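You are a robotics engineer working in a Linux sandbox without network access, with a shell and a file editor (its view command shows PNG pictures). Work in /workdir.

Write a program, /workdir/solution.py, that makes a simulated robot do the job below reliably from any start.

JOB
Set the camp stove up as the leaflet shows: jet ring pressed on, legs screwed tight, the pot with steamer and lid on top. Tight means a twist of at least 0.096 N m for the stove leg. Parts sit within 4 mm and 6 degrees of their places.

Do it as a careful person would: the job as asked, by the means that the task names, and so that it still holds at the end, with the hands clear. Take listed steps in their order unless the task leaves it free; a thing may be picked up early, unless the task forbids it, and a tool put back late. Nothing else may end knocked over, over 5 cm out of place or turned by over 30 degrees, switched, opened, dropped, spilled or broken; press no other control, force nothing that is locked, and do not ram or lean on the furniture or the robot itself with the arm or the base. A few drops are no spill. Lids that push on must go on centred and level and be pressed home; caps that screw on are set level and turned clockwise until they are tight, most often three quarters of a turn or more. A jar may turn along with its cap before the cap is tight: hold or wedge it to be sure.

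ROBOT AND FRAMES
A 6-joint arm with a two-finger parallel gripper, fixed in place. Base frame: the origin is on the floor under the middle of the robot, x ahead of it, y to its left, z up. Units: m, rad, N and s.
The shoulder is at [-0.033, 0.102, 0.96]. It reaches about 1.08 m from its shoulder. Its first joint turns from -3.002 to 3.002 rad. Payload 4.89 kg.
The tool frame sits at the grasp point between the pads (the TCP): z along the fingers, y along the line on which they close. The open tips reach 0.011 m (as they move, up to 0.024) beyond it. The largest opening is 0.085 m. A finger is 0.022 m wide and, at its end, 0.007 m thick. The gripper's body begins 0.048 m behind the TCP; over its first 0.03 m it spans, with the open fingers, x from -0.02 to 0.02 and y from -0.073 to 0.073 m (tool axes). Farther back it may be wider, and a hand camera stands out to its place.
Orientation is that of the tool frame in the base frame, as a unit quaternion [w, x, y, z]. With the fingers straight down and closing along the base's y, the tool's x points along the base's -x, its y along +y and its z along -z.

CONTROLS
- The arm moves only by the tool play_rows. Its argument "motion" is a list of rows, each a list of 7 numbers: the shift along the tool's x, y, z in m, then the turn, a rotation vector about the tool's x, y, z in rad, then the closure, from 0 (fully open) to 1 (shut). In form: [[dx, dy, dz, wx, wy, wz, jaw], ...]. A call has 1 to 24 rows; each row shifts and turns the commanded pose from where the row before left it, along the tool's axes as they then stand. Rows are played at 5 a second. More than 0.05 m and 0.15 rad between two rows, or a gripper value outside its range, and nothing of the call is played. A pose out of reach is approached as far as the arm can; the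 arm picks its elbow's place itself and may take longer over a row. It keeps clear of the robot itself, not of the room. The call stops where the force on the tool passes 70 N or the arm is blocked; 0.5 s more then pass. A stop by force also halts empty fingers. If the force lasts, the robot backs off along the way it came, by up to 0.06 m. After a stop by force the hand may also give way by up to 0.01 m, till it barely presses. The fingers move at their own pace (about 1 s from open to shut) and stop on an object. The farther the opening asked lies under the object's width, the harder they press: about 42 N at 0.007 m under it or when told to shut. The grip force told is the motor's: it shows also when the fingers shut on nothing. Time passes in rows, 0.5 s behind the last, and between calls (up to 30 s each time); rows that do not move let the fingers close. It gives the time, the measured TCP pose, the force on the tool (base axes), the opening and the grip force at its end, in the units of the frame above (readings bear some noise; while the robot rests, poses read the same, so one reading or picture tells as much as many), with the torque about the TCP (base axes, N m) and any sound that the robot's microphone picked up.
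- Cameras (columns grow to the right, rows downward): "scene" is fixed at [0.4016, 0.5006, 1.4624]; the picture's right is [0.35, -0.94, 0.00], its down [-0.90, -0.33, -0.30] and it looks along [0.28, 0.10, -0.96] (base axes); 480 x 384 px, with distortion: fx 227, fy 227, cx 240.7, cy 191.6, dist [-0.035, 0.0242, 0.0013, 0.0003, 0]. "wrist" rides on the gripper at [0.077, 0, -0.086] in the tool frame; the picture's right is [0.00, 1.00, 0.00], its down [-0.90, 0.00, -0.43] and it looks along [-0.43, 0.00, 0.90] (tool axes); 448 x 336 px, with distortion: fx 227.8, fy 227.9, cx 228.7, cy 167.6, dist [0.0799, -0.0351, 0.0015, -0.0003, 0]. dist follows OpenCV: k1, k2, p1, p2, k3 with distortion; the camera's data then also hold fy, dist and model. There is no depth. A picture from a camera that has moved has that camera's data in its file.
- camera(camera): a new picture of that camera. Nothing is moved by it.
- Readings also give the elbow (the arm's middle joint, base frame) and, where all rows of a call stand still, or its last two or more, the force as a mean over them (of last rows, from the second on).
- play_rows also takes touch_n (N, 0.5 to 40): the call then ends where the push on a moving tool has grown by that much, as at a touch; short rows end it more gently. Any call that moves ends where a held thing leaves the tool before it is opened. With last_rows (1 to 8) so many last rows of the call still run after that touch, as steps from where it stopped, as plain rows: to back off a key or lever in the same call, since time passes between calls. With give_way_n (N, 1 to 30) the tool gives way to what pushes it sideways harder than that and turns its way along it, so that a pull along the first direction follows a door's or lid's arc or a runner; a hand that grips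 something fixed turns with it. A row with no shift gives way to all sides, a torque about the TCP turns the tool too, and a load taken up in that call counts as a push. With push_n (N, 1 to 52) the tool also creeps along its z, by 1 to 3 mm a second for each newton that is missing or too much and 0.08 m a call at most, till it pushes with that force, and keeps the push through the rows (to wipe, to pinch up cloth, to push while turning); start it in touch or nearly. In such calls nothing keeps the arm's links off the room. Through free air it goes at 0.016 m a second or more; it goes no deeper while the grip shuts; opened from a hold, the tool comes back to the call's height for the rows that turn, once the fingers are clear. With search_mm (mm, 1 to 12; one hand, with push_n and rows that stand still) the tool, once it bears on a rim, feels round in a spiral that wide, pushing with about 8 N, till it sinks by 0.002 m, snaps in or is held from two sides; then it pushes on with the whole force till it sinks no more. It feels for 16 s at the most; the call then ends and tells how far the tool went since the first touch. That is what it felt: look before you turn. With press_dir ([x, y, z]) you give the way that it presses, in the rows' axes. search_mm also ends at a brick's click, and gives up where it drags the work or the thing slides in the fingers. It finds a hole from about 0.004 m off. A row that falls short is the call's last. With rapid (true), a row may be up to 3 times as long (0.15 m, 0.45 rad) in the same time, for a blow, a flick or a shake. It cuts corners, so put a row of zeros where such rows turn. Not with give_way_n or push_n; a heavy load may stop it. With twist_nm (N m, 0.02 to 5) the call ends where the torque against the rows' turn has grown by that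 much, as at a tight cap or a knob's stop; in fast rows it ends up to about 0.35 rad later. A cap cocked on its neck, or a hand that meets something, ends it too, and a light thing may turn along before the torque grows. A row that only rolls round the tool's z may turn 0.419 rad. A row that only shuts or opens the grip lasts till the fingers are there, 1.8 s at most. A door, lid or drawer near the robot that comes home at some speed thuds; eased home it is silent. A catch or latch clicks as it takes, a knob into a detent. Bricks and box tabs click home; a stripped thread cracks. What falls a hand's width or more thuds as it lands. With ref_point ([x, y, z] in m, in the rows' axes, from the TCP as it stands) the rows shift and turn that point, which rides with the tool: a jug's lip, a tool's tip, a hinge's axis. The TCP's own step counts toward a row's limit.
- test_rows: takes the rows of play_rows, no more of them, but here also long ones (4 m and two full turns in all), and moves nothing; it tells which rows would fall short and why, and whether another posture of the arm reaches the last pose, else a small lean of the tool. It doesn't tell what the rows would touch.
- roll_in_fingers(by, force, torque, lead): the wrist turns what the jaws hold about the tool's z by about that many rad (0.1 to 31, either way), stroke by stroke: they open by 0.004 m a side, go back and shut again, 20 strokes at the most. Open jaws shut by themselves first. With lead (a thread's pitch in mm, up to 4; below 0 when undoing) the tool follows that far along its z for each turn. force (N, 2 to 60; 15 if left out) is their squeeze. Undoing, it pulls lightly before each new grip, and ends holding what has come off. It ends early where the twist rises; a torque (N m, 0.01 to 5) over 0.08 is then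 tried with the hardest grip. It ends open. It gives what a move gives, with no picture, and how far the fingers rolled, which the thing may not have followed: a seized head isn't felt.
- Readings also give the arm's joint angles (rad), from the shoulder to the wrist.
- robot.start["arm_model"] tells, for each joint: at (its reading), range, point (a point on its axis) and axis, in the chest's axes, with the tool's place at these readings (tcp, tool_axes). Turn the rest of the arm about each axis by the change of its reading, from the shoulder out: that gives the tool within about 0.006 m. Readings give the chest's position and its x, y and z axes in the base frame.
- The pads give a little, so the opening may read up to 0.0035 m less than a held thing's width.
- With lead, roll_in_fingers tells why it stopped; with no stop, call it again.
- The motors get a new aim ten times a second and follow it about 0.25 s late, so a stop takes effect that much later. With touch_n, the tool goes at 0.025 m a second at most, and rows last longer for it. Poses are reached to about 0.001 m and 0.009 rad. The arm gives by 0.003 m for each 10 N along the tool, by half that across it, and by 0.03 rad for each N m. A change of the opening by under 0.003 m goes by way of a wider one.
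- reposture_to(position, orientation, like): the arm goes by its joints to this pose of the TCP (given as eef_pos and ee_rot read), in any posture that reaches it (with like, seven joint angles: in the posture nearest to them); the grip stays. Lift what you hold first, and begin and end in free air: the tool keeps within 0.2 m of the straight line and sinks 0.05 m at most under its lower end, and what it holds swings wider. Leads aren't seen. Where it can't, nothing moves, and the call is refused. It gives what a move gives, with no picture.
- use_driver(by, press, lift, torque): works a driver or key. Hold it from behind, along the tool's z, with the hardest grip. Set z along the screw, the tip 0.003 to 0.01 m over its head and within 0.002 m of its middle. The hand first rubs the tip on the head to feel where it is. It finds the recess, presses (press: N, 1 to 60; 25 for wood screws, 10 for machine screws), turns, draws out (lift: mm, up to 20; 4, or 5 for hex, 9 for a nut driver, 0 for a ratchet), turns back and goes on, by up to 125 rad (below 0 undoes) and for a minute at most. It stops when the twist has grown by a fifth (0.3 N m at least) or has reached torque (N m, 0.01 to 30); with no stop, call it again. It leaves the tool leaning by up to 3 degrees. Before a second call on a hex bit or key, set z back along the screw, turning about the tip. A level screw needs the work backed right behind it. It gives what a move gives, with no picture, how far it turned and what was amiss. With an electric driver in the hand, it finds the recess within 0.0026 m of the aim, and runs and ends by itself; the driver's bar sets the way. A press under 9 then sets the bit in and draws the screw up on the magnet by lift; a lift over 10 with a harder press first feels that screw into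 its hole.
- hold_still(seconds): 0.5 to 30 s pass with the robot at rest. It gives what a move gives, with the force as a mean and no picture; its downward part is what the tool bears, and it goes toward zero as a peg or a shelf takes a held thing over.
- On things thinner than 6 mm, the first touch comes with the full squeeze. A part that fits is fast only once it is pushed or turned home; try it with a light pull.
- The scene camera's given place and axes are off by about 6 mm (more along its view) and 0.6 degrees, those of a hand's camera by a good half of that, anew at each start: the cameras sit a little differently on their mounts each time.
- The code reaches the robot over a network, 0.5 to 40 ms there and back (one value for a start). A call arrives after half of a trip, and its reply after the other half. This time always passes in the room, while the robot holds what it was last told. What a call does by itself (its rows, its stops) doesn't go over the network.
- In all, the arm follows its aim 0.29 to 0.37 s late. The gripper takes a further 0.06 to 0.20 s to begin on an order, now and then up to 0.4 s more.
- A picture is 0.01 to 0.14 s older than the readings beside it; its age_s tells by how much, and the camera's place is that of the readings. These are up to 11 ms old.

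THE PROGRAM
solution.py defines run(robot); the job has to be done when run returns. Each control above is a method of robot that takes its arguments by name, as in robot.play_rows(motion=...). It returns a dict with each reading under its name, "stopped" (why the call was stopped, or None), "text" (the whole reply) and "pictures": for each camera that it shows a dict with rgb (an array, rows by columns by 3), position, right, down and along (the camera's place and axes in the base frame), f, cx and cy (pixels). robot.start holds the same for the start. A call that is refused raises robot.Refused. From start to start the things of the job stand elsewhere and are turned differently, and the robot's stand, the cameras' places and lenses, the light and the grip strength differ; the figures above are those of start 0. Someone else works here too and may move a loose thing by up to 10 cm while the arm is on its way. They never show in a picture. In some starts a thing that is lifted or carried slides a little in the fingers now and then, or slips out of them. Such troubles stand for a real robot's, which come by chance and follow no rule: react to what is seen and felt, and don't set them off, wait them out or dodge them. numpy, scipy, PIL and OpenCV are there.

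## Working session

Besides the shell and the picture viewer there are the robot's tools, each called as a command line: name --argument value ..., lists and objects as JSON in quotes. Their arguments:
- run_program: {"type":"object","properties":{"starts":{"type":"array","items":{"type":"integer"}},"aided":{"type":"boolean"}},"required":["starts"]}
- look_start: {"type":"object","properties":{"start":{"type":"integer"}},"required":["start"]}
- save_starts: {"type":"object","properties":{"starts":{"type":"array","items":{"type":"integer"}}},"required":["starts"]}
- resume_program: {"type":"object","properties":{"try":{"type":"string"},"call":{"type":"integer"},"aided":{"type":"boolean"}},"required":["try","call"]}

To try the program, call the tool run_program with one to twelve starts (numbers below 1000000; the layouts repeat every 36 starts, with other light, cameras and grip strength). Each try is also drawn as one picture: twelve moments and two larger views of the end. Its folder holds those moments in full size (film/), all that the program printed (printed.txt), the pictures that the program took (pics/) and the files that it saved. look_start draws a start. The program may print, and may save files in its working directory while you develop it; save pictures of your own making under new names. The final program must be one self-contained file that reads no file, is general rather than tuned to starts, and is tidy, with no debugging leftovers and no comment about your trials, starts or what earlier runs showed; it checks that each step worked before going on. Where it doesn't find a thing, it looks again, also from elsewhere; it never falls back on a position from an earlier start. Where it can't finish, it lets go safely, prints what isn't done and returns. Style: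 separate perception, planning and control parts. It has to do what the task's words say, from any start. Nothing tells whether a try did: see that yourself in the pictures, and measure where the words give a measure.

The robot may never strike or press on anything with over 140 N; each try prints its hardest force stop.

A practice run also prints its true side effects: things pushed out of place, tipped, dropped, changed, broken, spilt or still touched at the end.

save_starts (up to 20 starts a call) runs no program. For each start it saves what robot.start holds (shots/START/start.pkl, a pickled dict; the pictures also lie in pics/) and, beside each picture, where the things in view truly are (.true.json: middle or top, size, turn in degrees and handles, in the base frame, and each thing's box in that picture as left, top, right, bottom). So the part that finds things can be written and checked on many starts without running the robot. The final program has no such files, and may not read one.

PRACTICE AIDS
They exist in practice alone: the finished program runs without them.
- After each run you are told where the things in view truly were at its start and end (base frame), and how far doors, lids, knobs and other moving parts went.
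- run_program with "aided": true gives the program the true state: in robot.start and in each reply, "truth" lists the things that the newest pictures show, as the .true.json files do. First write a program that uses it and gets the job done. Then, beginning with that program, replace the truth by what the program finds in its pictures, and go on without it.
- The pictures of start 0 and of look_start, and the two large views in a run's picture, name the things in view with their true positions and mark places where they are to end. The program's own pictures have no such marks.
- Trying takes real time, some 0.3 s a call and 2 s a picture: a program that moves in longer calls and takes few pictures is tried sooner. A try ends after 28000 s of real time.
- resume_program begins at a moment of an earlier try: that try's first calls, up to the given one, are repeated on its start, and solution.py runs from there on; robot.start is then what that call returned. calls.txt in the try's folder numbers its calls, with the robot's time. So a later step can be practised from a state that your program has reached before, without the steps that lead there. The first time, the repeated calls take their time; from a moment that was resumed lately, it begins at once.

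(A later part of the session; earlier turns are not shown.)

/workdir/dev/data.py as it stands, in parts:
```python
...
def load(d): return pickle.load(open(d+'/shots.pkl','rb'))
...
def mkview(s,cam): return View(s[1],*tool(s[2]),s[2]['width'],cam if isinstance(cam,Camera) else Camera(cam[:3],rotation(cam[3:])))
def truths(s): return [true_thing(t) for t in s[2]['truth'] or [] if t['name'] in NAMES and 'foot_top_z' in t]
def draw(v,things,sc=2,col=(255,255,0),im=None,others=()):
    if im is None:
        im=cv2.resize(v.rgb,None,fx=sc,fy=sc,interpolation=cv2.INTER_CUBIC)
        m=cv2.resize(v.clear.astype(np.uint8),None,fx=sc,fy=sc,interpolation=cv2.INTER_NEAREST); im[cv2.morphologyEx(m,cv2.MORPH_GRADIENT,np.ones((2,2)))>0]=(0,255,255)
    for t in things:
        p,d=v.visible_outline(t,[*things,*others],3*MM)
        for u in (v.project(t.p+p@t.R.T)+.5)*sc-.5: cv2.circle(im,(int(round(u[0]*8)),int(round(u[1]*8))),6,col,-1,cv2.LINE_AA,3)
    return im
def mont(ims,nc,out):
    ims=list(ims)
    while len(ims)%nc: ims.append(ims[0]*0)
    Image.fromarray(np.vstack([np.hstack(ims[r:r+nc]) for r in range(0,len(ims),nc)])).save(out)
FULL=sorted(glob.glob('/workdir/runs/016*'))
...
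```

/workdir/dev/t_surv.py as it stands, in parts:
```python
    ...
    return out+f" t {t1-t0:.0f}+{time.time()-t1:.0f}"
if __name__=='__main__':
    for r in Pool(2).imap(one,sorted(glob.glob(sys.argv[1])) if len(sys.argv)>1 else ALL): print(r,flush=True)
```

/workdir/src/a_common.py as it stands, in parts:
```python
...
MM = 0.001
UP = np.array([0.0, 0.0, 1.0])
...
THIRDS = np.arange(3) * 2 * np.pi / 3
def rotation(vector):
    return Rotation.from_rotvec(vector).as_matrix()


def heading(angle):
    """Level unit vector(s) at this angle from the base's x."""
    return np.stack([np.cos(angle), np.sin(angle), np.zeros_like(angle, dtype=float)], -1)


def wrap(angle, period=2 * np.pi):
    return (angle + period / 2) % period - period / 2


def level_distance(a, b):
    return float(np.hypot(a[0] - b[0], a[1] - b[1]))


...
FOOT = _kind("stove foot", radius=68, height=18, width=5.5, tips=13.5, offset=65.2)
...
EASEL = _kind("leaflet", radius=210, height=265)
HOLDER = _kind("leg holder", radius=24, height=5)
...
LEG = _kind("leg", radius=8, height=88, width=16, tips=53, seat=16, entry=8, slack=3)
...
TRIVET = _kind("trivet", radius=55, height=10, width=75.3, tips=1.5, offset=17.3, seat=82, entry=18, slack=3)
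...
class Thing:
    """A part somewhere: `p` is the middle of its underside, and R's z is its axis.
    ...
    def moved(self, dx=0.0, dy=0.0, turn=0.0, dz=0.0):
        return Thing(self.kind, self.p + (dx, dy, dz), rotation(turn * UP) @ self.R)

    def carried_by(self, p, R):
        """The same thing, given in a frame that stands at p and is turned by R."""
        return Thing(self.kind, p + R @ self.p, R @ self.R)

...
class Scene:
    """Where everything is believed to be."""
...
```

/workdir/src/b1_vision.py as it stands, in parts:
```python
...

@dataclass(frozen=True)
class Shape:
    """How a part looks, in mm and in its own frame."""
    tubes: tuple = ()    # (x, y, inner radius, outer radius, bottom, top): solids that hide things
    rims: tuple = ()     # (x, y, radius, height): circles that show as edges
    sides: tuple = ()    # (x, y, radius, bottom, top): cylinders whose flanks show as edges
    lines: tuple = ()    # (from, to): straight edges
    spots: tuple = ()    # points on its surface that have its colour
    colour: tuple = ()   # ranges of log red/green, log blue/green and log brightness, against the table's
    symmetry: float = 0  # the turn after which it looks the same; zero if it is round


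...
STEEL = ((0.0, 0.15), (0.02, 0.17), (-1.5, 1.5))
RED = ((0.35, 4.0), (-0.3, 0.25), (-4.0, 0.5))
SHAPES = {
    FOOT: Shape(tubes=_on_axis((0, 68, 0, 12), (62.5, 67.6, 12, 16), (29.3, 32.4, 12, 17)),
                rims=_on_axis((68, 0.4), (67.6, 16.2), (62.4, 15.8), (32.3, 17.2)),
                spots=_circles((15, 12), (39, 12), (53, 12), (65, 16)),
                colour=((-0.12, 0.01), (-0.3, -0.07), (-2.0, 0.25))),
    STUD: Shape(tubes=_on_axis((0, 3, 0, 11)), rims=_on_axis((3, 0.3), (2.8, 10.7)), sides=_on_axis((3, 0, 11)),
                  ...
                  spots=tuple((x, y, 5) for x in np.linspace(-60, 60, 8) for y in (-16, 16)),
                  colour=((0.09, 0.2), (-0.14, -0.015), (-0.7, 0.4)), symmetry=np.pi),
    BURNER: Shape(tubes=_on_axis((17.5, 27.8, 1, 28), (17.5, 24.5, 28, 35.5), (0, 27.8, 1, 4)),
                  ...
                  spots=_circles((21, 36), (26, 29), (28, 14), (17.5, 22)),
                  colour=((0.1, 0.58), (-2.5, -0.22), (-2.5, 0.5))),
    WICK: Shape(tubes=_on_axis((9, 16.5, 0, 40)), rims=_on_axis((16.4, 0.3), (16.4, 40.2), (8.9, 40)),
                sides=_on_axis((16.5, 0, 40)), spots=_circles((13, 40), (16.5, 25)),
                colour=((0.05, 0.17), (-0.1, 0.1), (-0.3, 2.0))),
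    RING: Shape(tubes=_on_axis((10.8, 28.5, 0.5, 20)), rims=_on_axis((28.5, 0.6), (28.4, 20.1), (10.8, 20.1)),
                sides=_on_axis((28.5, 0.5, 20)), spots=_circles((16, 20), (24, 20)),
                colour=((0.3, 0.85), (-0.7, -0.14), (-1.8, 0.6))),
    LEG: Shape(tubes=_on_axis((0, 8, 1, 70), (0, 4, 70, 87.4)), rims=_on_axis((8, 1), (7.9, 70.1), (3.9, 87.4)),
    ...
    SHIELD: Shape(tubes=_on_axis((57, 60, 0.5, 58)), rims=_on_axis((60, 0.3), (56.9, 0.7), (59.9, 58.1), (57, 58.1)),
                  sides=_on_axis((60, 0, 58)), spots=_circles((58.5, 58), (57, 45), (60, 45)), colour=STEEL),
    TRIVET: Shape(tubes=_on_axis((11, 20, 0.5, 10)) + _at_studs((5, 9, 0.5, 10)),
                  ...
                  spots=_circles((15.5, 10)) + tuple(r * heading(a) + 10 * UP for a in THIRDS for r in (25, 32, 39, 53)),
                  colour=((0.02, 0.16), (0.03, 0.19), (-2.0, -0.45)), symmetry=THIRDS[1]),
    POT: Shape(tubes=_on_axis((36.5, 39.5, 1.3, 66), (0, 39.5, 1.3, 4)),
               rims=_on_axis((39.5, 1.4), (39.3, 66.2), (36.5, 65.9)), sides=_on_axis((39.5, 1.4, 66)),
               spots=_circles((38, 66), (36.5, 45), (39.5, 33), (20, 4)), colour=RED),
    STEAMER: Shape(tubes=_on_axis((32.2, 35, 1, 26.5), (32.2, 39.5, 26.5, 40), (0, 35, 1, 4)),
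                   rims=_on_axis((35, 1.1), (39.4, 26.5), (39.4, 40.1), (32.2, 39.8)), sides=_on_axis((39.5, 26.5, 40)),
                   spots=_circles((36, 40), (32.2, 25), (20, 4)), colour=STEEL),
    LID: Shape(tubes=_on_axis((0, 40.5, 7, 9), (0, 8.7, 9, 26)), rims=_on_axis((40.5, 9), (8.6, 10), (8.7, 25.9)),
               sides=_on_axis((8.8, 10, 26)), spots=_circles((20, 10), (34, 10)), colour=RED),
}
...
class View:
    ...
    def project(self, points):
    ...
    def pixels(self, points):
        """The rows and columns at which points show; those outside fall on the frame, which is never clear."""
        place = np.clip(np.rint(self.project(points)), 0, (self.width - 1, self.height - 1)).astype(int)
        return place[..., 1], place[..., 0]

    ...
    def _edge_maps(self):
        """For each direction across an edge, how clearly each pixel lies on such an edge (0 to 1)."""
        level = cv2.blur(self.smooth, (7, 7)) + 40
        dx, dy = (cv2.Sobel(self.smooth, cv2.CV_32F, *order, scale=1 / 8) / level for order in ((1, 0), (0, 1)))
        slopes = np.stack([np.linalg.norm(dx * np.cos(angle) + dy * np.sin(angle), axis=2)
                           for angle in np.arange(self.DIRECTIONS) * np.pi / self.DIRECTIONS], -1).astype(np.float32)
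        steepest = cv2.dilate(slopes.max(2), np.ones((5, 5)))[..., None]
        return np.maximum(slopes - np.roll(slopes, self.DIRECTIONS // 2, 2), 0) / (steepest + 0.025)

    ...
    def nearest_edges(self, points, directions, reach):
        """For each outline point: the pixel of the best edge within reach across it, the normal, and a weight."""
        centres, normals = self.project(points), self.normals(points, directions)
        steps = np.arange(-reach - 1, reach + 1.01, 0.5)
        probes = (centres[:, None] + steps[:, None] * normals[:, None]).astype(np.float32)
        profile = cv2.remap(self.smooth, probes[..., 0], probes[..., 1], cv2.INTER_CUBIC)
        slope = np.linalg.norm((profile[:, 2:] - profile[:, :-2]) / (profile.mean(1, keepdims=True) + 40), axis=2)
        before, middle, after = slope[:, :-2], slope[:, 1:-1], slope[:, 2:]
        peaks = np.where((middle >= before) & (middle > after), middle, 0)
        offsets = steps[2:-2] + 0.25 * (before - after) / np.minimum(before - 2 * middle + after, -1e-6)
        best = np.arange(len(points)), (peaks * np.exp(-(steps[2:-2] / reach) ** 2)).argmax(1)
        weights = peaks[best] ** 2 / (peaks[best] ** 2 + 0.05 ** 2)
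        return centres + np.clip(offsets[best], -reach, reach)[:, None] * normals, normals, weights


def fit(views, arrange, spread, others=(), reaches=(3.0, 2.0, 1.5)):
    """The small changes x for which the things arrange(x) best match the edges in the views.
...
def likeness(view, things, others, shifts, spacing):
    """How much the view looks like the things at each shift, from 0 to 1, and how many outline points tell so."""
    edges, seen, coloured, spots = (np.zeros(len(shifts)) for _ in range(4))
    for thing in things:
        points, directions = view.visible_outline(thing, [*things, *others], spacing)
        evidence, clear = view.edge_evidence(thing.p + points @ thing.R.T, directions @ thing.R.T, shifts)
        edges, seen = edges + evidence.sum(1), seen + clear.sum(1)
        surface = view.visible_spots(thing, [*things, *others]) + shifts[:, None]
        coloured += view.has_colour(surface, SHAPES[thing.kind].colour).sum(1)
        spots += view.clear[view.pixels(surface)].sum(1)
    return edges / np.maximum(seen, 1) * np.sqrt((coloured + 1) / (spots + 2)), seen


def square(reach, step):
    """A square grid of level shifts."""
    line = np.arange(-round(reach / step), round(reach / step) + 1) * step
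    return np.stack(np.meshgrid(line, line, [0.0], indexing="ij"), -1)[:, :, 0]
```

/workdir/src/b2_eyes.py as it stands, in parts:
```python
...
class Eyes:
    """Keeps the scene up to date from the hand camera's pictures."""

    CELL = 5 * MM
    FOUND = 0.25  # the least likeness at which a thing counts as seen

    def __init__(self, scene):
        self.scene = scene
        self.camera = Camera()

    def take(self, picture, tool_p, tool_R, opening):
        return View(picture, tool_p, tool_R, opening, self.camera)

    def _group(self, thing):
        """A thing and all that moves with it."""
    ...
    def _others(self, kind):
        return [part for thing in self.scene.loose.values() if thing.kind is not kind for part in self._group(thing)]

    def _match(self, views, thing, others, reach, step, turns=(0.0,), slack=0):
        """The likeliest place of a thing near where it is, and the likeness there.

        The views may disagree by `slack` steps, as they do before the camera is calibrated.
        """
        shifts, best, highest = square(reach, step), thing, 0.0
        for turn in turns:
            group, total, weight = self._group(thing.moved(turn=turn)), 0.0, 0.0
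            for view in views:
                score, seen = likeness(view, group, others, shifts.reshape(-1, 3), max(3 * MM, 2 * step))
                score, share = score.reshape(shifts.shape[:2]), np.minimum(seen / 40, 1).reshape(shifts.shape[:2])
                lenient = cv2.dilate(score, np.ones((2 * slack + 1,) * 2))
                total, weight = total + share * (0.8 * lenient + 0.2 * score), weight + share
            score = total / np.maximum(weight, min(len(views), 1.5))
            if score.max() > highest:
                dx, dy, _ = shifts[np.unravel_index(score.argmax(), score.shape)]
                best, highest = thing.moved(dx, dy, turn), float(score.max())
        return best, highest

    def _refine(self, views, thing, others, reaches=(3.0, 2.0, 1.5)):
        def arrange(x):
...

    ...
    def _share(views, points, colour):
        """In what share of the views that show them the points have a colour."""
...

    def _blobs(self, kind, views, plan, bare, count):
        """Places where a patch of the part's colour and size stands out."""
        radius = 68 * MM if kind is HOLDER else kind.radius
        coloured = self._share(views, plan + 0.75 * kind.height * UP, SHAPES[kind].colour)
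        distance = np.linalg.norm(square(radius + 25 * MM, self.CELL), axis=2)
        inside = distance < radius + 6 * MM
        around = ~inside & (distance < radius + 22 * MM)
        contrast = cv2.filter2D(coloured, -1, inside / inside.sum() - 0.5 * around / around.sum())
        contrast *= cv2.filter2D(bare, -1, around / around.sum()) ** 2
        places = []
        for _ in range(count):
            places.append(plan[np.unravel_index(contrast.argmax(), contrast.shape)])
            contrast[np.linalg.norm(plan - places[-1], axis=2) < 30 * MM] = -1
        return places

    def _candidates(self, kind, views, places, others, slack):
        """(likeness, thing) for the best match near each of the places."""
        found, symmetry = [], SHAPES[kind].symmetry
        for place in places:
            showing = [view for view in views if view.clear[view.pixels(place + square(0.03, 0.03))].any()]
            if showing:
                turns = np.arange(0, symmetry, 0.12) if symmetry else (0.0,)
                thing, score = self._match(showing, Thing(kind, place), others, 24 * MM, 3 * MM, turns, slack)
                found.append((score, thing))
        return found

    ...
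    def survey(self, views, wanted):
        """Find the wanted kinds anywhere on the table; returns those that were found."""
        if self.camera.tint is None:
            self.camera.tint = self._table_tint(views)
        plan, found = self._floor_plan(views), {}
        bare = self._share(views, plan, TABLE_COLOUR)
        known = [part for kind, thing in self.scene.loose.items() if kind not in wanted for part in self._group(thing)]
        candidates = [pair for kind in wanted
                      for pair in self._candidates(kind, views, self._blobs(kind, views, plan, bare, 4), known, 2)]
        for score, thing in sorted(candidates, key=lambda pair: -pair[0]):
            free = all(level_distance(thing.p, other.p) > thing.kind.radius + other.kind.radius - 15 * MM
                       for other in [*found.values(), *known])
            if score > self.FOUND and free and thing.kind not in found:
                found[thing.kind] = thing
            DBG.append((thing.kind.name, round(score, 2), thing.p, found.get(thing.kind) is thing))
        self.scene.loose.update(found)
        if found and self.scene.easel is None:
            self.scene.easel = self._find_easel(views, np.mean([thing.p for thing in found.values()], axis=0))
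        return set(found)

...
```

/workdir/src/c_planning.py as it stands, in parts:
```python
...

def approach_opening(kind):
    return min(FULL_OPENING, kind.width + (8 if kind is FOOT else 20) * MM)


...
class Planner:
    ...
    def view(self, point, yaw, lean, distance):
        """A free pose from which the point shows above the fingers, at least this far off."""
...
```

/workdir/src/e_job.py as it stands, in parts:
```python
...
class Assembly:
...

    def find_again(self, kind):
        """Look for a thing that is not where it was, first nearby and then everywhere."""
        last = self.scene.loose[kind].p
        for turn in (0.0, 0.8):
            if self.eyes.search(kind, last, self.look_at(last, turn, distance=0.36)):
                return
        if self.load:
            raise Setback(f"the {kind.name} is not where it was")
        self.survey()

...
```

View /workdir/v/a.png

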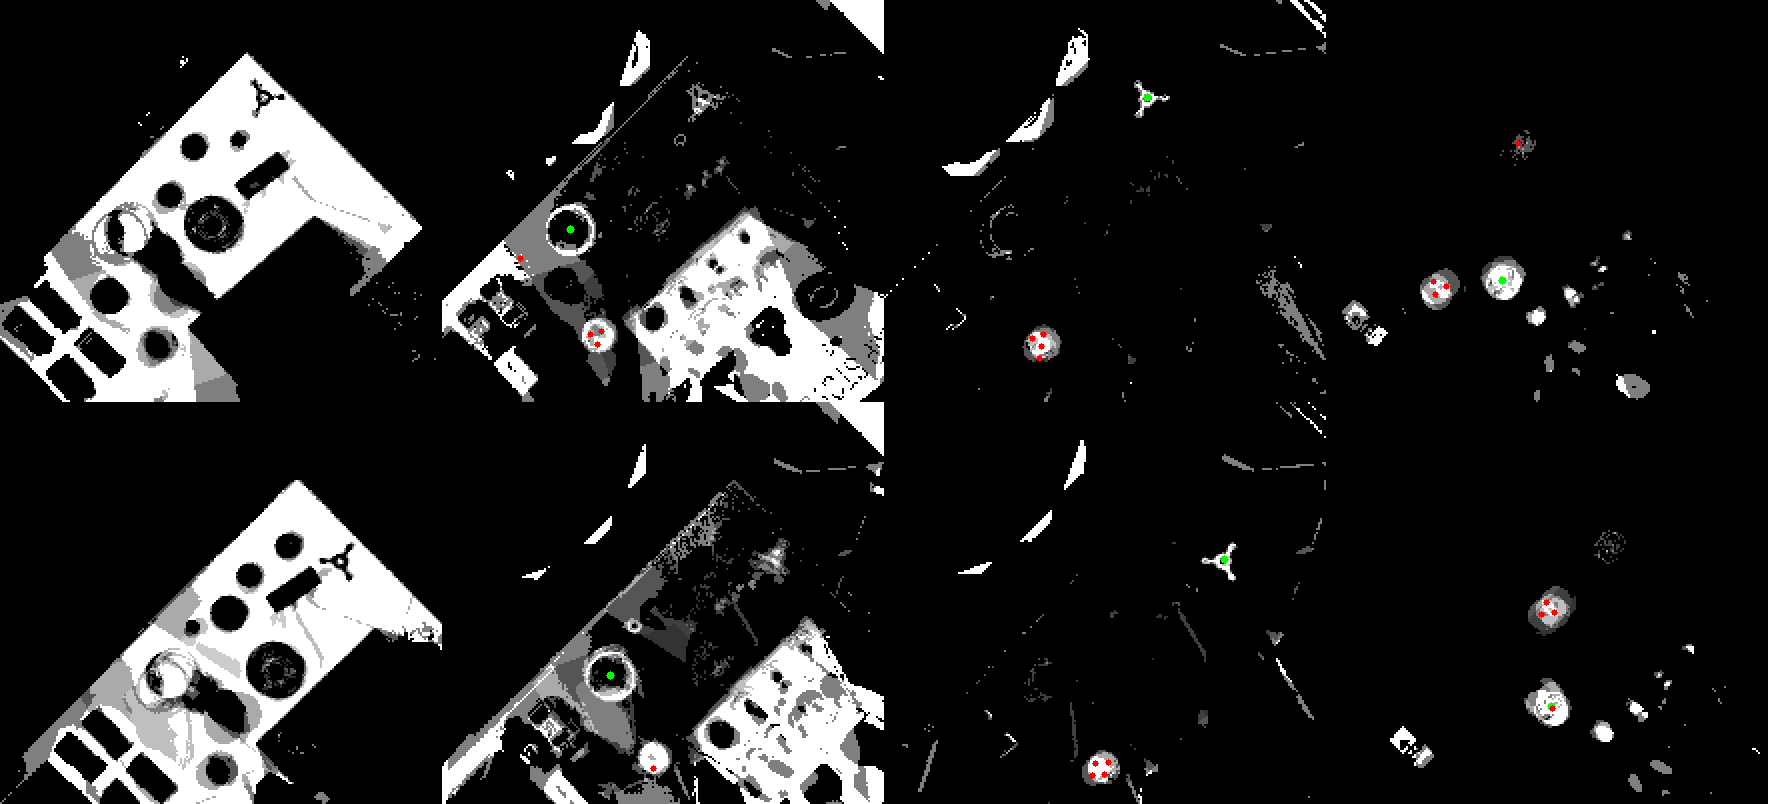

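```bash
cd /workdir; python3 - <<'P'
s=open('src/b2_eyes.py').read()
a=s.index("    def _blobs("); b=s.index("    def _candidates(")
s=s[:a]+'''    def _blobs(self, kind, views, plan, bare):
        """Places where a patch of the part's colour and size stands out from the bare table."""
        inner, outer, height = MM * np.array(SHAPES[kind].blob)
        coloured = self._share(views, plan + height * UP, SHAPES[kind].colour)
        distance = np.linalg.norm(square(outer + 20 * MM, self.CELL), axis=2)
        inside = (distance >= inner) & (distance <= outer)
        beside = (distance < inner - 10 * MM) | (abs(distance - outer - 13 * MM) < 7 * MM)
        contrast = cv2.filter2D(coloured, -1, inside / inside.sum() - beside / beside.sum())
        contrast *= 0.1 + cv2.filter2D(bare, -1, beside / beside.sum())
        places, highest = [], contrast.max()
        while len(places) < 6 and contrast.max() > max(highest / 5, 0.02):
            places.append(plan[np.unravel_index(contrast.argmax(), contrast.shape)])
            contrast[np.linalg.norm(plan - places[-1], axis=2) < max(outer + 15 * MM, 45 * MM)] = 0
        return places

'''+s[b:]
s=s.replace("self._blobs(kind, views, plan, bare, 4)","self._blobs(kind, views, plan, bare)").replace("FOUND = 0.25","FOUND = 0.18")
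open('src/b2_eyes.py','w').write(s)
s=open('src/b1_vision.py').read()
s=s.replace("    symmetry: float = 0 ","    blob: tuple = ()     # (inner radius, outer radius, height) of the patch that it makes from afar\n    symmetry: float = 0 ")
for key,b in (("(-2.0, 0.25))","(0, 66, 14)"),("(-0.7, 0.4))","(0, 60, 5)"),("(-2.5, 0.5))","(0, 28, 28)"),("(-0.3, 2.0))","(0, 16, 35)"),("(-1.8, 0.6))","(10, 28, 18)"),("(60, 45)), colour=STEEL","(54, 63, 50)"),("(-2.0, -0.45))","(9, 23, 8)"),("(20, 4)), colour=RED","(0, 40, 55)"),("(20, 4)), colour=STEEL","(0, 39, 35)"),("(34, 10)), colour=RED","(10, 40, 10)")):
    assert s.count(key)==1,key
    s=s.replace(key,key+", blob="+b)
open('src/b1_vision.py','w').write(s)
P
python3 dev/t_surv.py
```

```text
4_start36 bad [] 28/0 32/15 45/27 48/20 52/0 41/15 31/14 53/19 41/20 57/31 | err 1.1 foot 0.7 yaw [ 0.4 -0.  -0.5] table -0.2 dm [-0.7 -0.4  0.4] easel [1. 1.] 0 t 10+5
4_start37 bad [] 29/0 27/12 44/27 49/17 57/0 42/19 37/17 50/30 41/21 57/33 | err 1.3 foot 0.9 yaw [ 0.1 -0.2  0.4] table -0.6 dm [ 0.1 -0.7  1. ] easel [ 2. -6.] 0 t 9+5
4_start38 bad [] 26/0 31/14 43/25 49/16 45/0 42/17 32/13 42/24 41/22 45/30 | err 5.8 foot 5.8 yaw [ 7.   0.3 -0.2] table -0.2 dm [ 0.4 -0.1  0.7] easel [ 1. -3.] -0 t 10+5
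4_start39 bad [] 28/0 27/25 45/25 54/20 54/19 40/17 36/13 50/27 43/19 60/30 | err 0.9 foot 0.9 yaw [-0.4  0.3  0.5] table -0.4 dm [-0.1 -0.2  0.4] easel [ 3. 13.] 0 t 9+5
4_start40 bad [] 28/0 35/23 47/27 42/17 52/0 39/0 33/14 48/31 38/24 55/31 | err 0.8 foot 0.8 yaw [0.  0.4 0.7] table -0.2 dm [ 0.  -0.4  0.2] easel [ 1. -5.] 0 t 8+5
4_start41 bad [] 26/0 25/16 41/25 41/18 45/0 39/14 27/14 46/22 36/19 50/30 | err 6.5 foot 6.5 yaw [ 8.1  0.3 -0.2] table -1.0 dm [-0.2 -0.5  1. ] easel [1. 0.] 0 t 9+5
4_start42 bad [] 28/0 31/20 44/25 48/17 50/0 44/17 34/16 51/32 40/18 53/35 | err 1.7 foot 0.4 yaw [-0.4  0.7  0.2] table -0.9 dm [-0.3 -0.5  1.1] easel [1. 7.] -0 t 11+5
4_start43 bad [] 28/0 33/0 44/25 50/17 53/0 37/14 35/13 53/25 40/19 58/35 | err 1.2 foot 0.8 yaw [-0.1 -0.1 -0.1] table -0.5 dm [ 0.3 -0.1  0.4] easel [ 1. 11.] -0 t 5+5
4_start44 bad [] 29/0 22/18 47/23 49/15 53/0 35/16 34/14 48/26 36/18 56/31 | err 1.2 foot 1.0 yaw [ 0.2 -0.4  0.3] table -0.1 dm [-0.4 -0.1  0.4] easel [1. 0.] 0 t 8+5
4_start45 bad [] 27/0 27/10 39/25 53/17 49/0 36/12 32/14 45/29 43/16 53/31 | err 0.9 foot 0.5 yaw [-0.3 -0.1  0.1] table -0.1 dm [-0.1 -0.2  0.5] easel [ 2. -1.] -0 t 9+7
4_start46 bad [] 28/0 32/13 43/24 48/18 53/0 37/9 37/13 49/27 41/18 56/38 | err 0.9 foot 0.8 yaw [ 0.3  0.  -0.1] table -0.7 dm [-0.5 -0.4  0.5] easel [ 2. -3.] -0 t 8+4
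4_start47 bad [] 31/0 27/0 41/25 51/18 49/0 40/8 31/14 50/26 42/15 55/33 | err 1.6 foot 0.6 yaw [-0.2 -0.3  0.1] table -0.6 dm [-0.1 -0.6  0.7] easel [7. 0.] -3 t 8+5
_start100 bad [] 28/0 31/0 47/28 48/17 49/0 43/0 38/15 56/21 34/18 58/34 | err 1.4 foot 0.9 yaw [ 0.4  0.1 -0. ] table -0.5 dm [ 0.2 -0.5  0.3] easel [ 1. -2.] 0 t 6+5
_start103 bad [] 30/0 29/19 42/25 46/18 44/0 33/15 26/14 46/22 33/19 50/33 | err 4.4 foot 4.4 yaw [-5.9 -0.6 -0.4] table -0.6 dm [ 0.1 -0.3  0.4] easel [2. 9.] 0 t 10+5
_start106 bad [] 30/0 32/19 40/24 35/20 52/16 37/9 30/14 51/25 36/17 54/33 | err 1.4 foot 1.1 yaw [-0.4  0.   0.3] table -1.1 dm [-0.5 -0.8  1. ] easel [1. 3.] -0 t 8+5
6_start72 bad [] 31/0 29/20 45/24 25/17 54/0 38/14 29/15 47/18 36/17 53/31 | err 1.7 foot 0.8 yaw [ 0.5 -0.  -0.3] table -0.6 dm [-0.2 -0.4  0.3] easel [  1. -13.] 0 t 7+5
6_start75 bad [] 31/0 31/19 47/26 49/15 55/0 40/15 36/13 49/28 46/17 52/29 | err 1.1 foot 0.6 yaw [-0.5  0.1  0.5] table -0.4 dm [-0.1 -0.3  0.5] easel [ 2. 15.] -0 t 10+5
6_start84 bad [] 27/0 29/0 40/26 48/21 45/0 43/16 28/14 50/23 38/18 52/30 | err 1.7 foot 0.8 yaw [0.4 0.4 0.4] table -0.5 dm [-0.4 -0.4  0.6] easel [ 1. -3.] 0 t 7+4
6_start85 bad [] 26/0 30/20 38/26 32/20 49/0 38/15 30/14 48/25 35/17 54/33 | err 0.7 foot 0.3 yaw [ 0.8 -0.1  0.3] table -0.5 dm [ 0.2 -0.3  0.6] easel [ 2. -1.] -1 t 9+6
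6_start86 bad [] 27/0 29/0 43/27 50/21 47/0 41/18 30/15 54/26 38/17 55/31 | err 1.3 foot 0.6 yaw [ 0.6 -0.4 -0.2] table -0.3 dm [-0.  -0.4  0. ] easel [ 2. -1.] -0 t 7+5
6_start87 bad [] 27/0 30/0 44/25 44/21 52/0 39/14 35/14 50/25 39/18 56/32 | err 1.1 foot 1.1 yaw [ 0.6 -0.1 -0.1] table -0.7 dm [-0.1 -0.3  0.5] easel [ 2. -2.] -0 t 6+5
6_start93 bad [] 30/0 35/22 42/28 51/21 51/0 40/16 31/15 50/24 30/24 53/32 | err 0.8 foot 0.2 yaw [ 0.2 -0.3  0. ] table 0.1 dm [-0.1 -0.4  0. ] easel [ 2. -3.] -0 t 8+5
6_start94 bad [] 29/0 28/14 44/25 51/16 48/0 37/15 30/15 49/19 37/18 54/33 | err 1.3 foot 0.3 yaw [0.5 0.1 0.3] table -0.3 dm [ 0.  -0.4  0.2] easel [ 1. -1.] 0 t 7+5
6_start97 bad [] 25/0 28/13 36/25 51/19 42/0 40/16 26/16 50/24 38/18 48/31 | err 2.0 foot 0.7 yaw [-0.5  0.1 -0.6] table -1.6 dm [ 0.3 -1.3  1.4] easel [ 1. -1.] -0 t 8+4
```

```bash
cd /workdir; cat >> dev/data.py <<'E'
KIND={k.name:k for k in SHAPES}
def loadcal(d):
    a=pickle.load(open(d+'/cal.pkl','rb')); sc=Scene(); E=Eyes(sc); E.camera.shift,E.camera.turn,E.camera.tint,sc.table=a[:4]
    sc.loose={KIND[k]:Thing(KIND[k],*v) for k,v in a[4].items()}; sc.easel=a[5] and Thing(EASEL,*a[5]); sc.clutter=a[6]; return E,sc
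def crop(im,v,p,half,sc):
    u=((v.project(p)+.5)*sc).astype(int); im=np.pad(im,((half,half),(half,half),(0,0))); u=np.clip(u,0,[im.shape[1]-2*half,im.shape[0]-2*half]); return im[u[1]:u[1]+2*half,u[0]:u[0]+2*half].copy()
E
cat > dev/t1.py <<'E'
exec(open('/workdir/dev/data.py').read())
ims=[]
for d in ('runs/014_start38','runs/014_start41'):
    E,sc=loadcal(d); sh=load(d)
    for s in sh[6:10]:
        v=mkview(s,E.camera); g=E._group(sc.loose[FOOT]); ims.append(crop(draw(v,g,2),v,g[0].p,190,2))
mont(ims,4,'v/a.png')
E
python3 dev/t1.py
```

```text
(no output)
```

View /workdir/v/a.png

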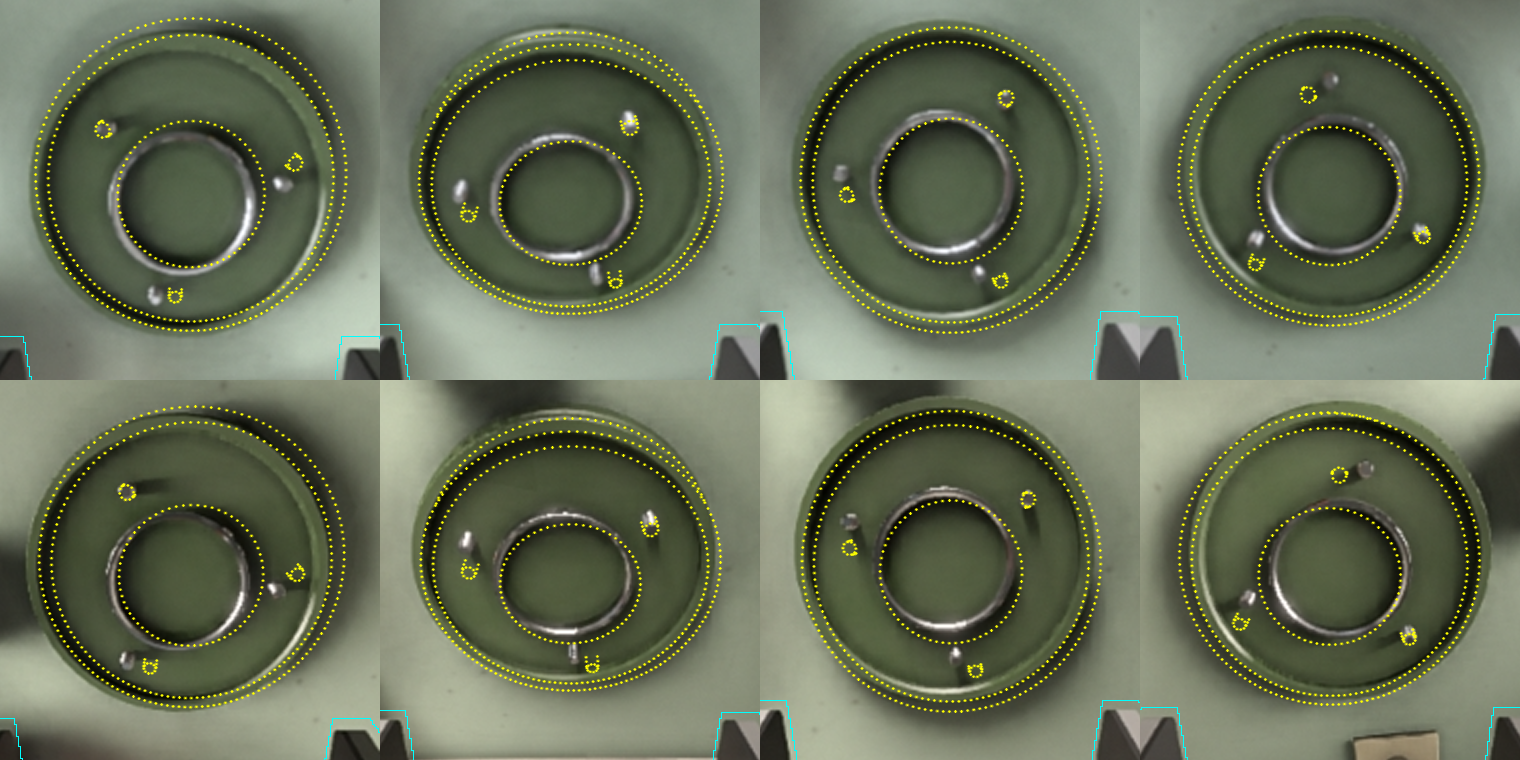

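```bash
cd /workdir; python3 - <<'P'
s=open('src/b1_vision.py').read()
s=s.replace('''        level = cv2.blur(self.smooth, (7, 7)) + 40
        dx, dy = (cv2.Sobel(self.smooth, cv2.CV_32F, *order, scale=1 / 8) / level for order in ((1, 0), (0, 1)))
''','''        level = cv2.blur(self.smooth, (5, 5)) + TUNE['off']
        dx, dy = (contrast(cv2.Sobel(self.smooth, cv2.CV_32F, *order, scale=1 / 8) / level)
                  for order in ((1, 0), (0, 1)))
''').replace("(steepest + 0.025)","(steepest + TUNE['g0'])")
s=s.replace('''np.linalg.norm((profile[:, 2:] - profile[:, :-2]) / (profile.mean(1, keepdims=True) + 40), axis=2)''','''np.linalg.norm(contrast((profile[:, 2:] - profile[:, :-2]) / (profile.mean(1, keepdims=True) + TUNE['off'])), axis=2)''').replace("+ 0.05 ** 2)","+ TUNE['w0'] ** 2)")
s=s.replace('''@dataclass
class Camera:''','''TUNE = dict(off=20, g0=0.05, w0=0.07, hue=4, cp=0.5)
import os as _os; TUNE.update(eval(_os.environ.get('TUNE', '{}')))


def contrast(change):
    """A relative change of red, green and blue, with its hue stressed: shadows change the brightness alone."""
    grey = change.mean(-1, keepdims=True)
    return grey + TUNE['hue'] * (change - grey)


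@dataclass
class Camera:''').replace("np.sqrt((coloured + 1) / (spots + 2))","((coloured + 1) / (spots + 2)) ** TUNE['cp']")
open('src/b1_vision.py','w').write(s)
s=open('src/b2_eyes.py').read()
s=s.replace("DBG=[]\n",'''
    # ---- single things

    def update(self, kind, view, held=None):
        """Measure a thing anew near where it was; returns whether it is there."""
        others = self._others(kind) + ([held] if held else [])
        turns = (-0.1, -0.05, 0.0, 0.05, 0.1) if SHAPES[kind].symmetry else (0.0,)
        seen, score = self._match([view], self.scene.loose[kind], others, 12 * MM, MM, turns)
        DBG.append(score)
        if score > self.FOUND:
            self.scene.loose[kind] = self._refine([view], seen, others, (2.0, 1.5))
        return score > self.FOUND

    def in_hand(self, guess, view):
        """The held part as it shows: it may have slid down, or tipped about the closing line."""
        outward, across, _ = view.tool_R.T
        outward = np.cross(UP, across)
        shifts = np.array([a * outward + b * UP for a in np.arange(-5, 5.1, 0.5) * MM
                           for b in np.arange(-12, 4.1, 0.5) * MM])
        scores = likeness(view, [guess], (), shifts, 3 * MM)[0]
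        scores *= np.exp(-0.5 * ((shifts @ outward / (10 * MM)) ** 2 + (shifts[:, 2] / (30 * MM)) ** 2))
        start = guess.moved(*shifts[scores.argmax(), :2], dz=shifts[scores.argmax(), 2])

        def arrange(x):
            turn = rotation(x[3] * across + x[4] * UP)
            return [Thing(guess.kind, view.tool_p + turn @ (start.p - view.tool_p) + x[0] * outward + x[1] * across
                          + x[2] * UP, turn @ start.R)]

        spread = [MM, 0.5 * MM, 2 * MM, 0.01, 0.02 if guess.kind is TRIVET else 1e-6]
        seen, = arrange(fit([view], arrange, spread, (), (2.5, 2.0, 1.5)))
        score = likeness(view, [seen], (), np.zeros((1, 3)), 2 * MM)[0][0]
        DBG.append(score)
        return seen if score > self.FOUND else None
DBG=[]
''')
open('src/b2_eyes.py','w').write(s)
P
cat > dev/t_track.py <<'E'
exec(open('/workdir/dev/data.py').read())
from multiprocessing import Pool
def setscene(sc,s):
    st=s[2]['state']; th=truths(s); dz=sc.table-.74
    sc.loose={KIND[k]:Thing(KIND[k],p+dz*UP,R) for k,(p,R) in st['loose'].items()}; sc.pegs=st['pegs']; f=sc.loose[FOOT]
    tf=[t for t in th if t.kind is FOOT]
    if tf and level_distance(tf[0].p,f.p)<.004: f=sc.loose[FOOT]=f.moved(*(tf[0].p-f.p)[:2],wrap(tf[0].yaw-f.yaw,THIRDS[1]))
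    sc.fitted=[]
    for k,p in st['fitted']:
        t=Thing(KIND[k],p); c=[u for u in th if u.kind is t.kind]
        if c and t.kind not in(LEG,TRIVET): t=replace(t,p=np.r_[(f.R.T@(c[0].p-f.p))[:2],p[2]])
        sc.fitted.append(t)
    return th
def one(d):
    E,sc=loadcal(d); E.FOUND=0; sh=load(d); out=[]; rs=np.random.RandomState(0); dz=sc.table-.74
    for i,s in enumerate(sh):
        lab=s[0]; kn=lab.split(':')[0]
        if i<6 or kn=='-' or 'find_again' in lab: continue
        v=mkview(s,E.camera); th=setscene(sc,s); ld=s[2]['state']['load']; held=None
        def upd(k,name,held=None):
            c=[t for t in th if t.kind is k]
            if not c or level_distance(c[0].p,sc.loose[k].p)>.004: return
            keep=sc.loose[k]; sc.loose[k]=keep.moved(*rs.uniform(-2,2,2)*MM,rs.uniform(-.02,.02)); E.update(k,v,held); e=sc.loose[k].p-c[0].p; sco=DBG[-1]
            ye=np.degrees(wrap(sc.loose[k].yaw-c[0].yaw,np.pi if k is HOLDER else THIRDS[1])) if k in(FOOT,HOLDER,TRIVET) else 0
            a=rs.uniform(0,6.3); sc.loose[k]=keep.moved(*(rs.uniform(.02,.04)*heading(a))[:2]); E.update(k,v,held)
            out.append((name,d[-3:],i,np.hypot(*e[:2])/MM,0,ye,sco,DBG[-1])); sc.loose[k]=keep
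        if 'approach' in lab: upd(HOLDER if kn=='leg' else KIND[kn],'loose '+kn)
        elif 'line_up' in lab:
            g=Thing(KIND[ld[0]],ld[1],ld[2]).carried_by(v.tool_p,v.tool_R); c=[t for t in th if t.kind is g.kind]
            if not c: continue
            t=min(c,key=lambda t:np.linalg.norm(t.p-g.p))
            if np.linalg.norm(t.p-g.p)>.01: continue
            held=E.in_hand(g.moved(*(rs.uniform(-1,1)*MM*v.tool_R[:2,0]),dz=dz+rs.choice([0,0,4*MM])),v); e=held.p-t.p-dz*UP
            out.append(('hand '+kn,d[-3:],i,np.hypot(*e[:2])/MM,e[2]/MM,np.degrees(wrap(held.yaw-t.yaw,THIRDS[1]) if t.kind is TRIVET else held.tilt),DBG[-1],0))
            if 'line_up' not in sh[i-1][0]: upd(FOOT,'stove<'+kn,held)
        elif lab.endswith(':') and not ld: upd(FOOT,'stove+'+kn)
        elif 'calibrate' in lab: upd(FOOT,'stove bare')
    return out
if __name__=='__main__':
    R=sum(Pool(2).map(one,FULL),[]); G={}
    for r in R: G.setdefault(r[0],[]).append(r)
    for k,a in sorted(G.items()):
        A=np.array([r[3:] for r in a]); w=a[A[:,0].argmax()]
        print('%-18s n%3d xy %.1f/%.1f z %+.1f/%.1f ang %.1f/%.1f score %.2f/%.2f false %.2f  worst %s#%d'%(k,len(a),A[:,0].mean(),A[:,0].max(),A[:,1].mean(),abs(A[:,1]).max(),abs(A[:,2]).mean(),abs(A[:,2]).max(),A[:,3].mean(),A[:,3].min(),A[:,4].max(),w[1],w[2]))
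E
python3 dev/t_surv.py | cut -c1-150; time python3 dev/t_track.py
```

```text
4_start36 bad [] 27/0 31/14 52/27 45/19 57/0 39/13 30/13 61/19 39/20 63/35 | err 1.1 foot 0.7 yaw [ 0.2  0.  -0.5] table -0.0 dm [-0.6 -0.3  0.3] ease
4_start37 bad [] 29/0 27/12 52/26 47/16 62/0 40/17 36/16 60/31 40/21 62/37 | err 1.1 foot 0.9 yaw [ 0.2 -0.2  0.4] table -0.2 dm [ 0.2 -0.6  0.8] ease
4_start38 bad [] 26/0 32/13 46/25 48/15 52/0 40/16 31/12 49/24 38/20 50/32 | err 1.3 foot 0.8 yaw [-0.5  0.3 -0.2] table 0.4 dm [0.1 0.2 0.1] easel [ 
4_start39 bad [] 27/0 27/24 53/26 51/19 61/17 39/16 35/12 58/26 41/18 67/32 | err 0.9 foot 0.9 yaw [-0.4  0.4  0.5] table -0.3 dm [-0.1 -0.1  0.4] eas
4_start40 bad [] 28/0 34/22 49/25 41/19 60/0 37/0 32/14 56/29 36/22 62/35 | err 0.8 foot 0.8 yaw [0.  0.4 0.7] table -0.1 dm [-0.  -0.3  0.1] easel [ 
4_start41 bad [] 26/0 27/16 45/25 40/18 53/0 38/12 27/12 54/22 35/18 59/34 | err 1.4 foot 0.3 yaw [ 0.6  0.3 -0.1] table -0.8 dm [ 0.1 -0.5  0.9] ease
4_start42 bad [] 27/0 30/19 48/27 45/16 56/0 41/17 33/14 59/31 37/17 60/39 | err 1.8 foot 0.4 yaw [-0.4  0.7  0.2] table -0.9 dm [-0.3 -0.7  1.1] ease
4_start43 bad [] 29/0 33/0 50/26 49/17 61/0 35/13 34/12 62/24 38/18 64/42 | err 1.2 foot 0.8 yaw [-0.1 -0.1 -0.1] table -0.6 dm [ 0.4 -0.2  0.6] easel
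4_start44 bad [] 28/0 22/17 52/25 48/14 58/0 34/14 33/14 58/23 36/18 66/37 | err 1.3 foot 0.9 yaw [ 0.1 -0.4  0.3] table -0.1 dm [-0.3 -0.2  0.3] ease
4_start45 bad [] 27/0 28/10 47/25 52/16 58/0 35/11 31/14 55/28 41/15 62/36 | err 0.9 foot 0.4 yaw [-0.3 -0.1  0.1] table -0.0 dm [-0.1 -0.1  0.4] ease
4_start46 bad [] 27/0 33/11 49/25 48/17 61/0 36/8 36/11 57/27 40/18 65/44 | err 0.9 foot 0.7 yaw [ 0.3  0.1 -0.2] table -0.6 dm [-0.4 -0.4  0.5] easel
4_start47 bad [] 31/0 28/0 48/27 48/17 54/0 38/8 30/13 56/24 39/14 62/36 | err 1.6 foot 0.7 yaw [-0.2 -0.3  0.2] table -0.5 dm [ 0.  -0.4  0.7] easel 
_start100 bad [] 28/0 30/0 50/26 47/16 54/0 41/0 36/15 65/19 33/18 61/39 | err 1.5 foot 0.8 yaw [ 0.6  0.1 -0. ] table -0.4 dm [ 0.2 -0.5  0.3] easel 
_start103 bad [] 29/0 29/17 47/27 44/17 48/0 31/16 25/13 51/23 32/19 56/34 | err 1.0 foot 0.9 yaw [ 0.2 -0.6 -0.4] table -0.2 dm [ 0.2 -0.2  0.3] ease
_start106 bad [] 30/0 32/19 50/26 33/19 54/13 36/7 29/14 60/24 35/16 60/40 | err 1.4 foot 1.1 yaw [-0.4  0.   0.3] table -0.9 dm [-0.5 -0.6  0.9] ease
6_start72 bad [] 31/0 29/19 48/23 24/17 58/0 37/14 28/13 55/18 34/16 59/35 | err 1.7 foot 0.8 yaw [ 0.5 -0.  -0.3] table -0.5 dm [-0.2 -0.3  0.3] ease
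6_start75 bad [] 31/0 31/18 53/25 46/15 62/0 39/14 35/11 58/27 44/16 59/35 | err 1.1 foot 0.6 yaw [-0.5  0.1  0.5] table -0.4 dm [-0.1 -0.2  0.5] ease
6_start84 bad [] 27/0 28/0 46/26 47/19 53/0 42/15 26/12 55/22 36/16 60/35 | err 1.7 foot 0.7 yaw [0.3 0.4 0.4] table -0.5 dm [-0.5 -0.4  0.6] easel [ 
6_start85 bad [] 27/0 30/19 45/25 32/19 60/0 37/14 29/13 56/24 34/16 64/38 | err 0.7 foot 0.3 yaw [ 0.7 -0.1  0.3] table -0.4 dm [ 0.2 -0.1  0.5] ease
6_start86 bad [] 27/0 31/0 51/25 48/20 52/0 39/17 28/14 61/23 37/18 61/36 | err 1.3 foot 0.7 yaw [ 0.5 -0.4 -0.2] table -0.1 dm [-0.  -0.4 -0. ] easel
6_start87 bad [] 26/0 29/0 49/27 43/20 58/0 38/13 34/13 59/23 37/17 63/37 | err 1.0 foot 1.0 yaw [ 0.6 -0.1 -0.2] table -0.6 dm [-0.1 -0.3  0.5] easel
6_start93 bad [] 29/0 33/21 45/26 48/21 55/0 38/15 29/13 59/23 30/23 60/34 | err 0.9 foot 0.2 yaw [ 0.2 -0.3 -0. ] table 0.0 dm [-0.1 -0.4  0.1] easel
6_start94 bad [] 28/0 28/13 47/24 48/14 48/0 36/14 29/13 56/18 35/17 61/35 | err 1.4 foot 0.2 yaw [-0.   0.1  0.3] table -0.3 dm [-0.  -0.3  0.2] ease
6_start97 bad [] 25/0 29/12 43/24 49/17 50/0 39/16 25/14 57/24 35/18 57/34 | err 2.0 foot 0.6 yaw [-0.6  0.1 -0.6] table -1.6 dm [ 0.2 -1.2  1.5] ease
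hand burner        n 24 xy 0.7/1.5 z -0.4/1.4 ang 0.3/0.5 score 0.55/0.45 false 0.00  worst t85#11
hand jet ring      n 24 xy 0.8/1.6 z -0.3/1.3 ang 0.3/0.6 score 0.54/0.51 false 0.00  worst t75#22
hand leg           n 72 xy 1.2/5.3 z -0.7/7.6 ang 0.2/0.7 score 0.40/0.22 false 0.00  worst t86#27
hand lid           n 22 xy 0.6/1.1 z +0.2/1.2 ang 0.3/0.5 score 0.62/0.54 false 0.00  worst t75#55
hand pot           n 24 xy 0.5/1.2 z +0.1/1.2 ang 0.2/0.4 score 0.59/0.55 false 0.00  worst t86#43
hand steamer       n 22 xy 0.6/1.0 z +0.2/0.9 ang 0.3/0.6 score 0.46/0.40 false 0.00  worst t86#48
hand trivet        n 24 xy 1.6/2.9 z -1.4/2.2 ang 0.6/5.4 score 0.36/0.22 false 0.00  worst t97#40
hand wick tube     n 24 xy 0.8/1.7 z +0.6/1.9 ang 0.2/0.4 score 0.51/0.44 false 0.00  worst t94#16
hand wind shield   n 24 xy 0.6/1.2 z +0.5/2.0 ang 0.2/0.5 score 0.45/0.39 false 0.00  worst t86#35
loose burner       n 12 xy 0.6/1.4 z +0.0/0.0 ang 0.0/0.0 score 0.51/0.47 false 0.20  worst t93#10
loose jet ring     n 12 xy 0.7/1.3 z +0.0/0.0 ang 0.0/0.0 score 0.60/0.57 false 0.19  worst t94#18
loose leg          n 36 xy 0.7/1.4 z +0.0/0.0 ang 0.2/0.5 score 0.42/0.34 false 0.30  worst t94#23
loose lid          n 11 xy 0.6/1.4 z +0.0/0.0 ang 0.0/0.0 score 0.70/0.66 false 0.09  worst t86#50
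loose pot          n 12 xy 0.8/1.3 z +0.0/0.0 ang 0.0/0.0 score 0.62/0.58 false 0.21  worst t97#43
loose steamer      n 12 xy 0.7/1.3 z +0.0/0.0 ang 0.0/0.0 score 0.42/0.39 false 0.09  worst t72#48
loose trivet       n 12 xy 0.7/1.3 z +0.0/0.0 ang 0.3/0.7 score 0.33/0.27 false 0.13  worst t94#39
loose wick tube    n 12 xy 0.4/0.8 z +0.0/0.0 ang 0.0/0.0 score 0.53/0.19 false 0.07  worst t75#14
loose wind shield  n 12 xy 0.6/1.1 z +0.0/0.0 ang 0.0/0.0 score 0.48/0.45 false 0.24  worst 100#36
stove bare         n 48 xy 0.7/1.5 z +0.0/0.0 ang 0.5/1.2 score 0.46/0.41 false 0.22  worst 103#6
stove+burner       n 12 xy 0.5/0.8 z +0.0/0.0 ang 0.3/0.8 score 0.45/0.43 false 0.12  worst t86#13
stove+jet ring     n 12 xy 0.6/1.0 z +0.0/0.0 ang 0.5/0.9 score 0.47/0.45 false 0.12  worst t86#21
stove+leg          n 36 xy 0.6/1.4 z +0.0/0.0 ang 0.4/1.2 score 0.45/0.40 false 0.15  worst t85#34
stove+lid          n 11 xy 0.4/0.9 z +0.0/0.0 ang 0.5/1.1 score 0.44/0.41 false 0.13  worst t75#56
stove+pot          n 12 xy 0.5/0.9 z +0.0/0.0 ang 0.5/1.2 score 0.43/0.39 false 0.18  worst t86#45
stove+steamer      n 11 xy 0.6/0.8 z +0.0/0.0 ang 0.7/1.4 score 0.40/0.37 false 0.20  worst t72#51
stove+trivet       n 12 xy 0.6/1.4 z +0.0/0.0 ang 0.5/1.1 score 0.34/0.32 false 0.21  worst t85#44
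stove+wick tube    n 12 xy 0.5/1.0 z +0.0/0.0 ang 0.4/1.0 score 0.45/0.42 false 0.09  worst t86#17
stove+wind shield  n 12 xy 0.6/1.1 z +0.0/0.0 ang 0.3/0.7 score 0.41/0.38 false 0.16  worst t97#38
stove<burner       n 12 xy 0.6/0.8 z +0.0/0.0 ang 0.6/1.4 score 0.44/0.41 false 0.17  worst t94#11
stove<jet ring     n 12 xy 0.6/0.8 z +0.0/0.0 ang 0.4/0.9 score 0.44/0.38 false 0.21  worst 100#21
stove<leg          n 35 xy 0.6/1.4 z +0.0/0.0 ang 0.5/1.8 score 0.44/0.39 false 0.14  worst t87#28
stove<lid          n 11 xy 0.6/1.1 z +0.0/0.0 ang 0.4/1.0 score 0.36/0.33 false 0.08  worst t75#54
stove<pot          n 12 xy 0.8/1.7 z +0.0/0.0 ang 0.6/1.3 score 0.36/0.34 false 0.18  worst t85#46
stove<steamer      n 11 xy 0.6/0.9 z +0.0/0.0 ang 0.7/1.3 score 0.41/0.38 false 0.16  worst t93#47
stove<trivet       n 12 xy 0.7/1.5 z +0.0/0.0 ang 0.9/1.2 score 0.39/0.37 false 0.16  worst t85#42
stove<wick tube    n 12 xy 0.6/0.8 z +0.0/0.0 ang 0.7/1.2 score 0.44/0.38 false 0.19  worst t97#15
stove<wind shield  n 12 xy 0.6/1.2 z +0.0/0.0 ang 0.3/0.7 score 0.42/0.38 false 0.13  worst t87#36
real	1m13.638s
user	2m22.992s
sys	0m1.557s
```

```bash
cd /workdir; cat > dev/t1.py <<'E'
exec(open('/workdir/dev/data.py').read())
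ims=[]
for d,i in (('86',27),('86',28),('85',24),('93',28),('97',40),('97',41),('86',39),('93',40)):
    d='runs/016_start'+d; E,sc=loadcal(d); s=load(d)[i]; v=mkview(s,E.camera); ld=s[2]['state']['load']
    g=Thing(KIND[ld[0]],ld[1],ld[2]).carried_by(v.tool_p,v.tool_R); t=min([t for t in truths(s) if t.kind is g.kind],key=lambda t:np.linalg.norm(t.p-g.p)).moved(dz=sc.table-.74)
    h=E.in_hand(g,v); print(s[0],(v.tool_R.T@(h.p-t.p)/MM).round(1))
    im=draw(v,[t],3,(0,255,0)); im=draw(v,[h],3,(255,255,0),im) if 0 else im
    ims.append(crop(im,v,t.p+t.kind.height*.5*UP,220,3) if t.kind is LEG else crop(im,v,t.p,300,3)[80:520,80:520])
for d in ('runs/014_start44','runs/014_start39'):
    E,sc=loadcal(d); n=0
    for s in load(d)[:6]:
        v=mkview(s,E.camera); t=sc.loose[HOLDER]
        if v.clear[v.pixels(t.p)] and n<2: n+=1; ims.append(crop(draw(v,[],3),v,t.p,220,3))
mont(ims,4,'v/a.png')
E
python3 dev/t1.py
```

```text
leg:insert/line_up [-0.3  0.2  0.5]
leg:insert/line_up [-1.3  0.3  1.2]
leg:insert/line_up [-1.8  0.1  2.3]
leg:insert/line_up [-3.3 -0.5  3.9]
trivet:insert/line_up [-1.4  0.1  1.1]
trivet:insert/line_up [-1.4  0.3  1.3]
trivet:insert/line_up [-0.8 -0.2  0.8]
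trivet:insert/line_up [-0.9  1.   0.7]
```

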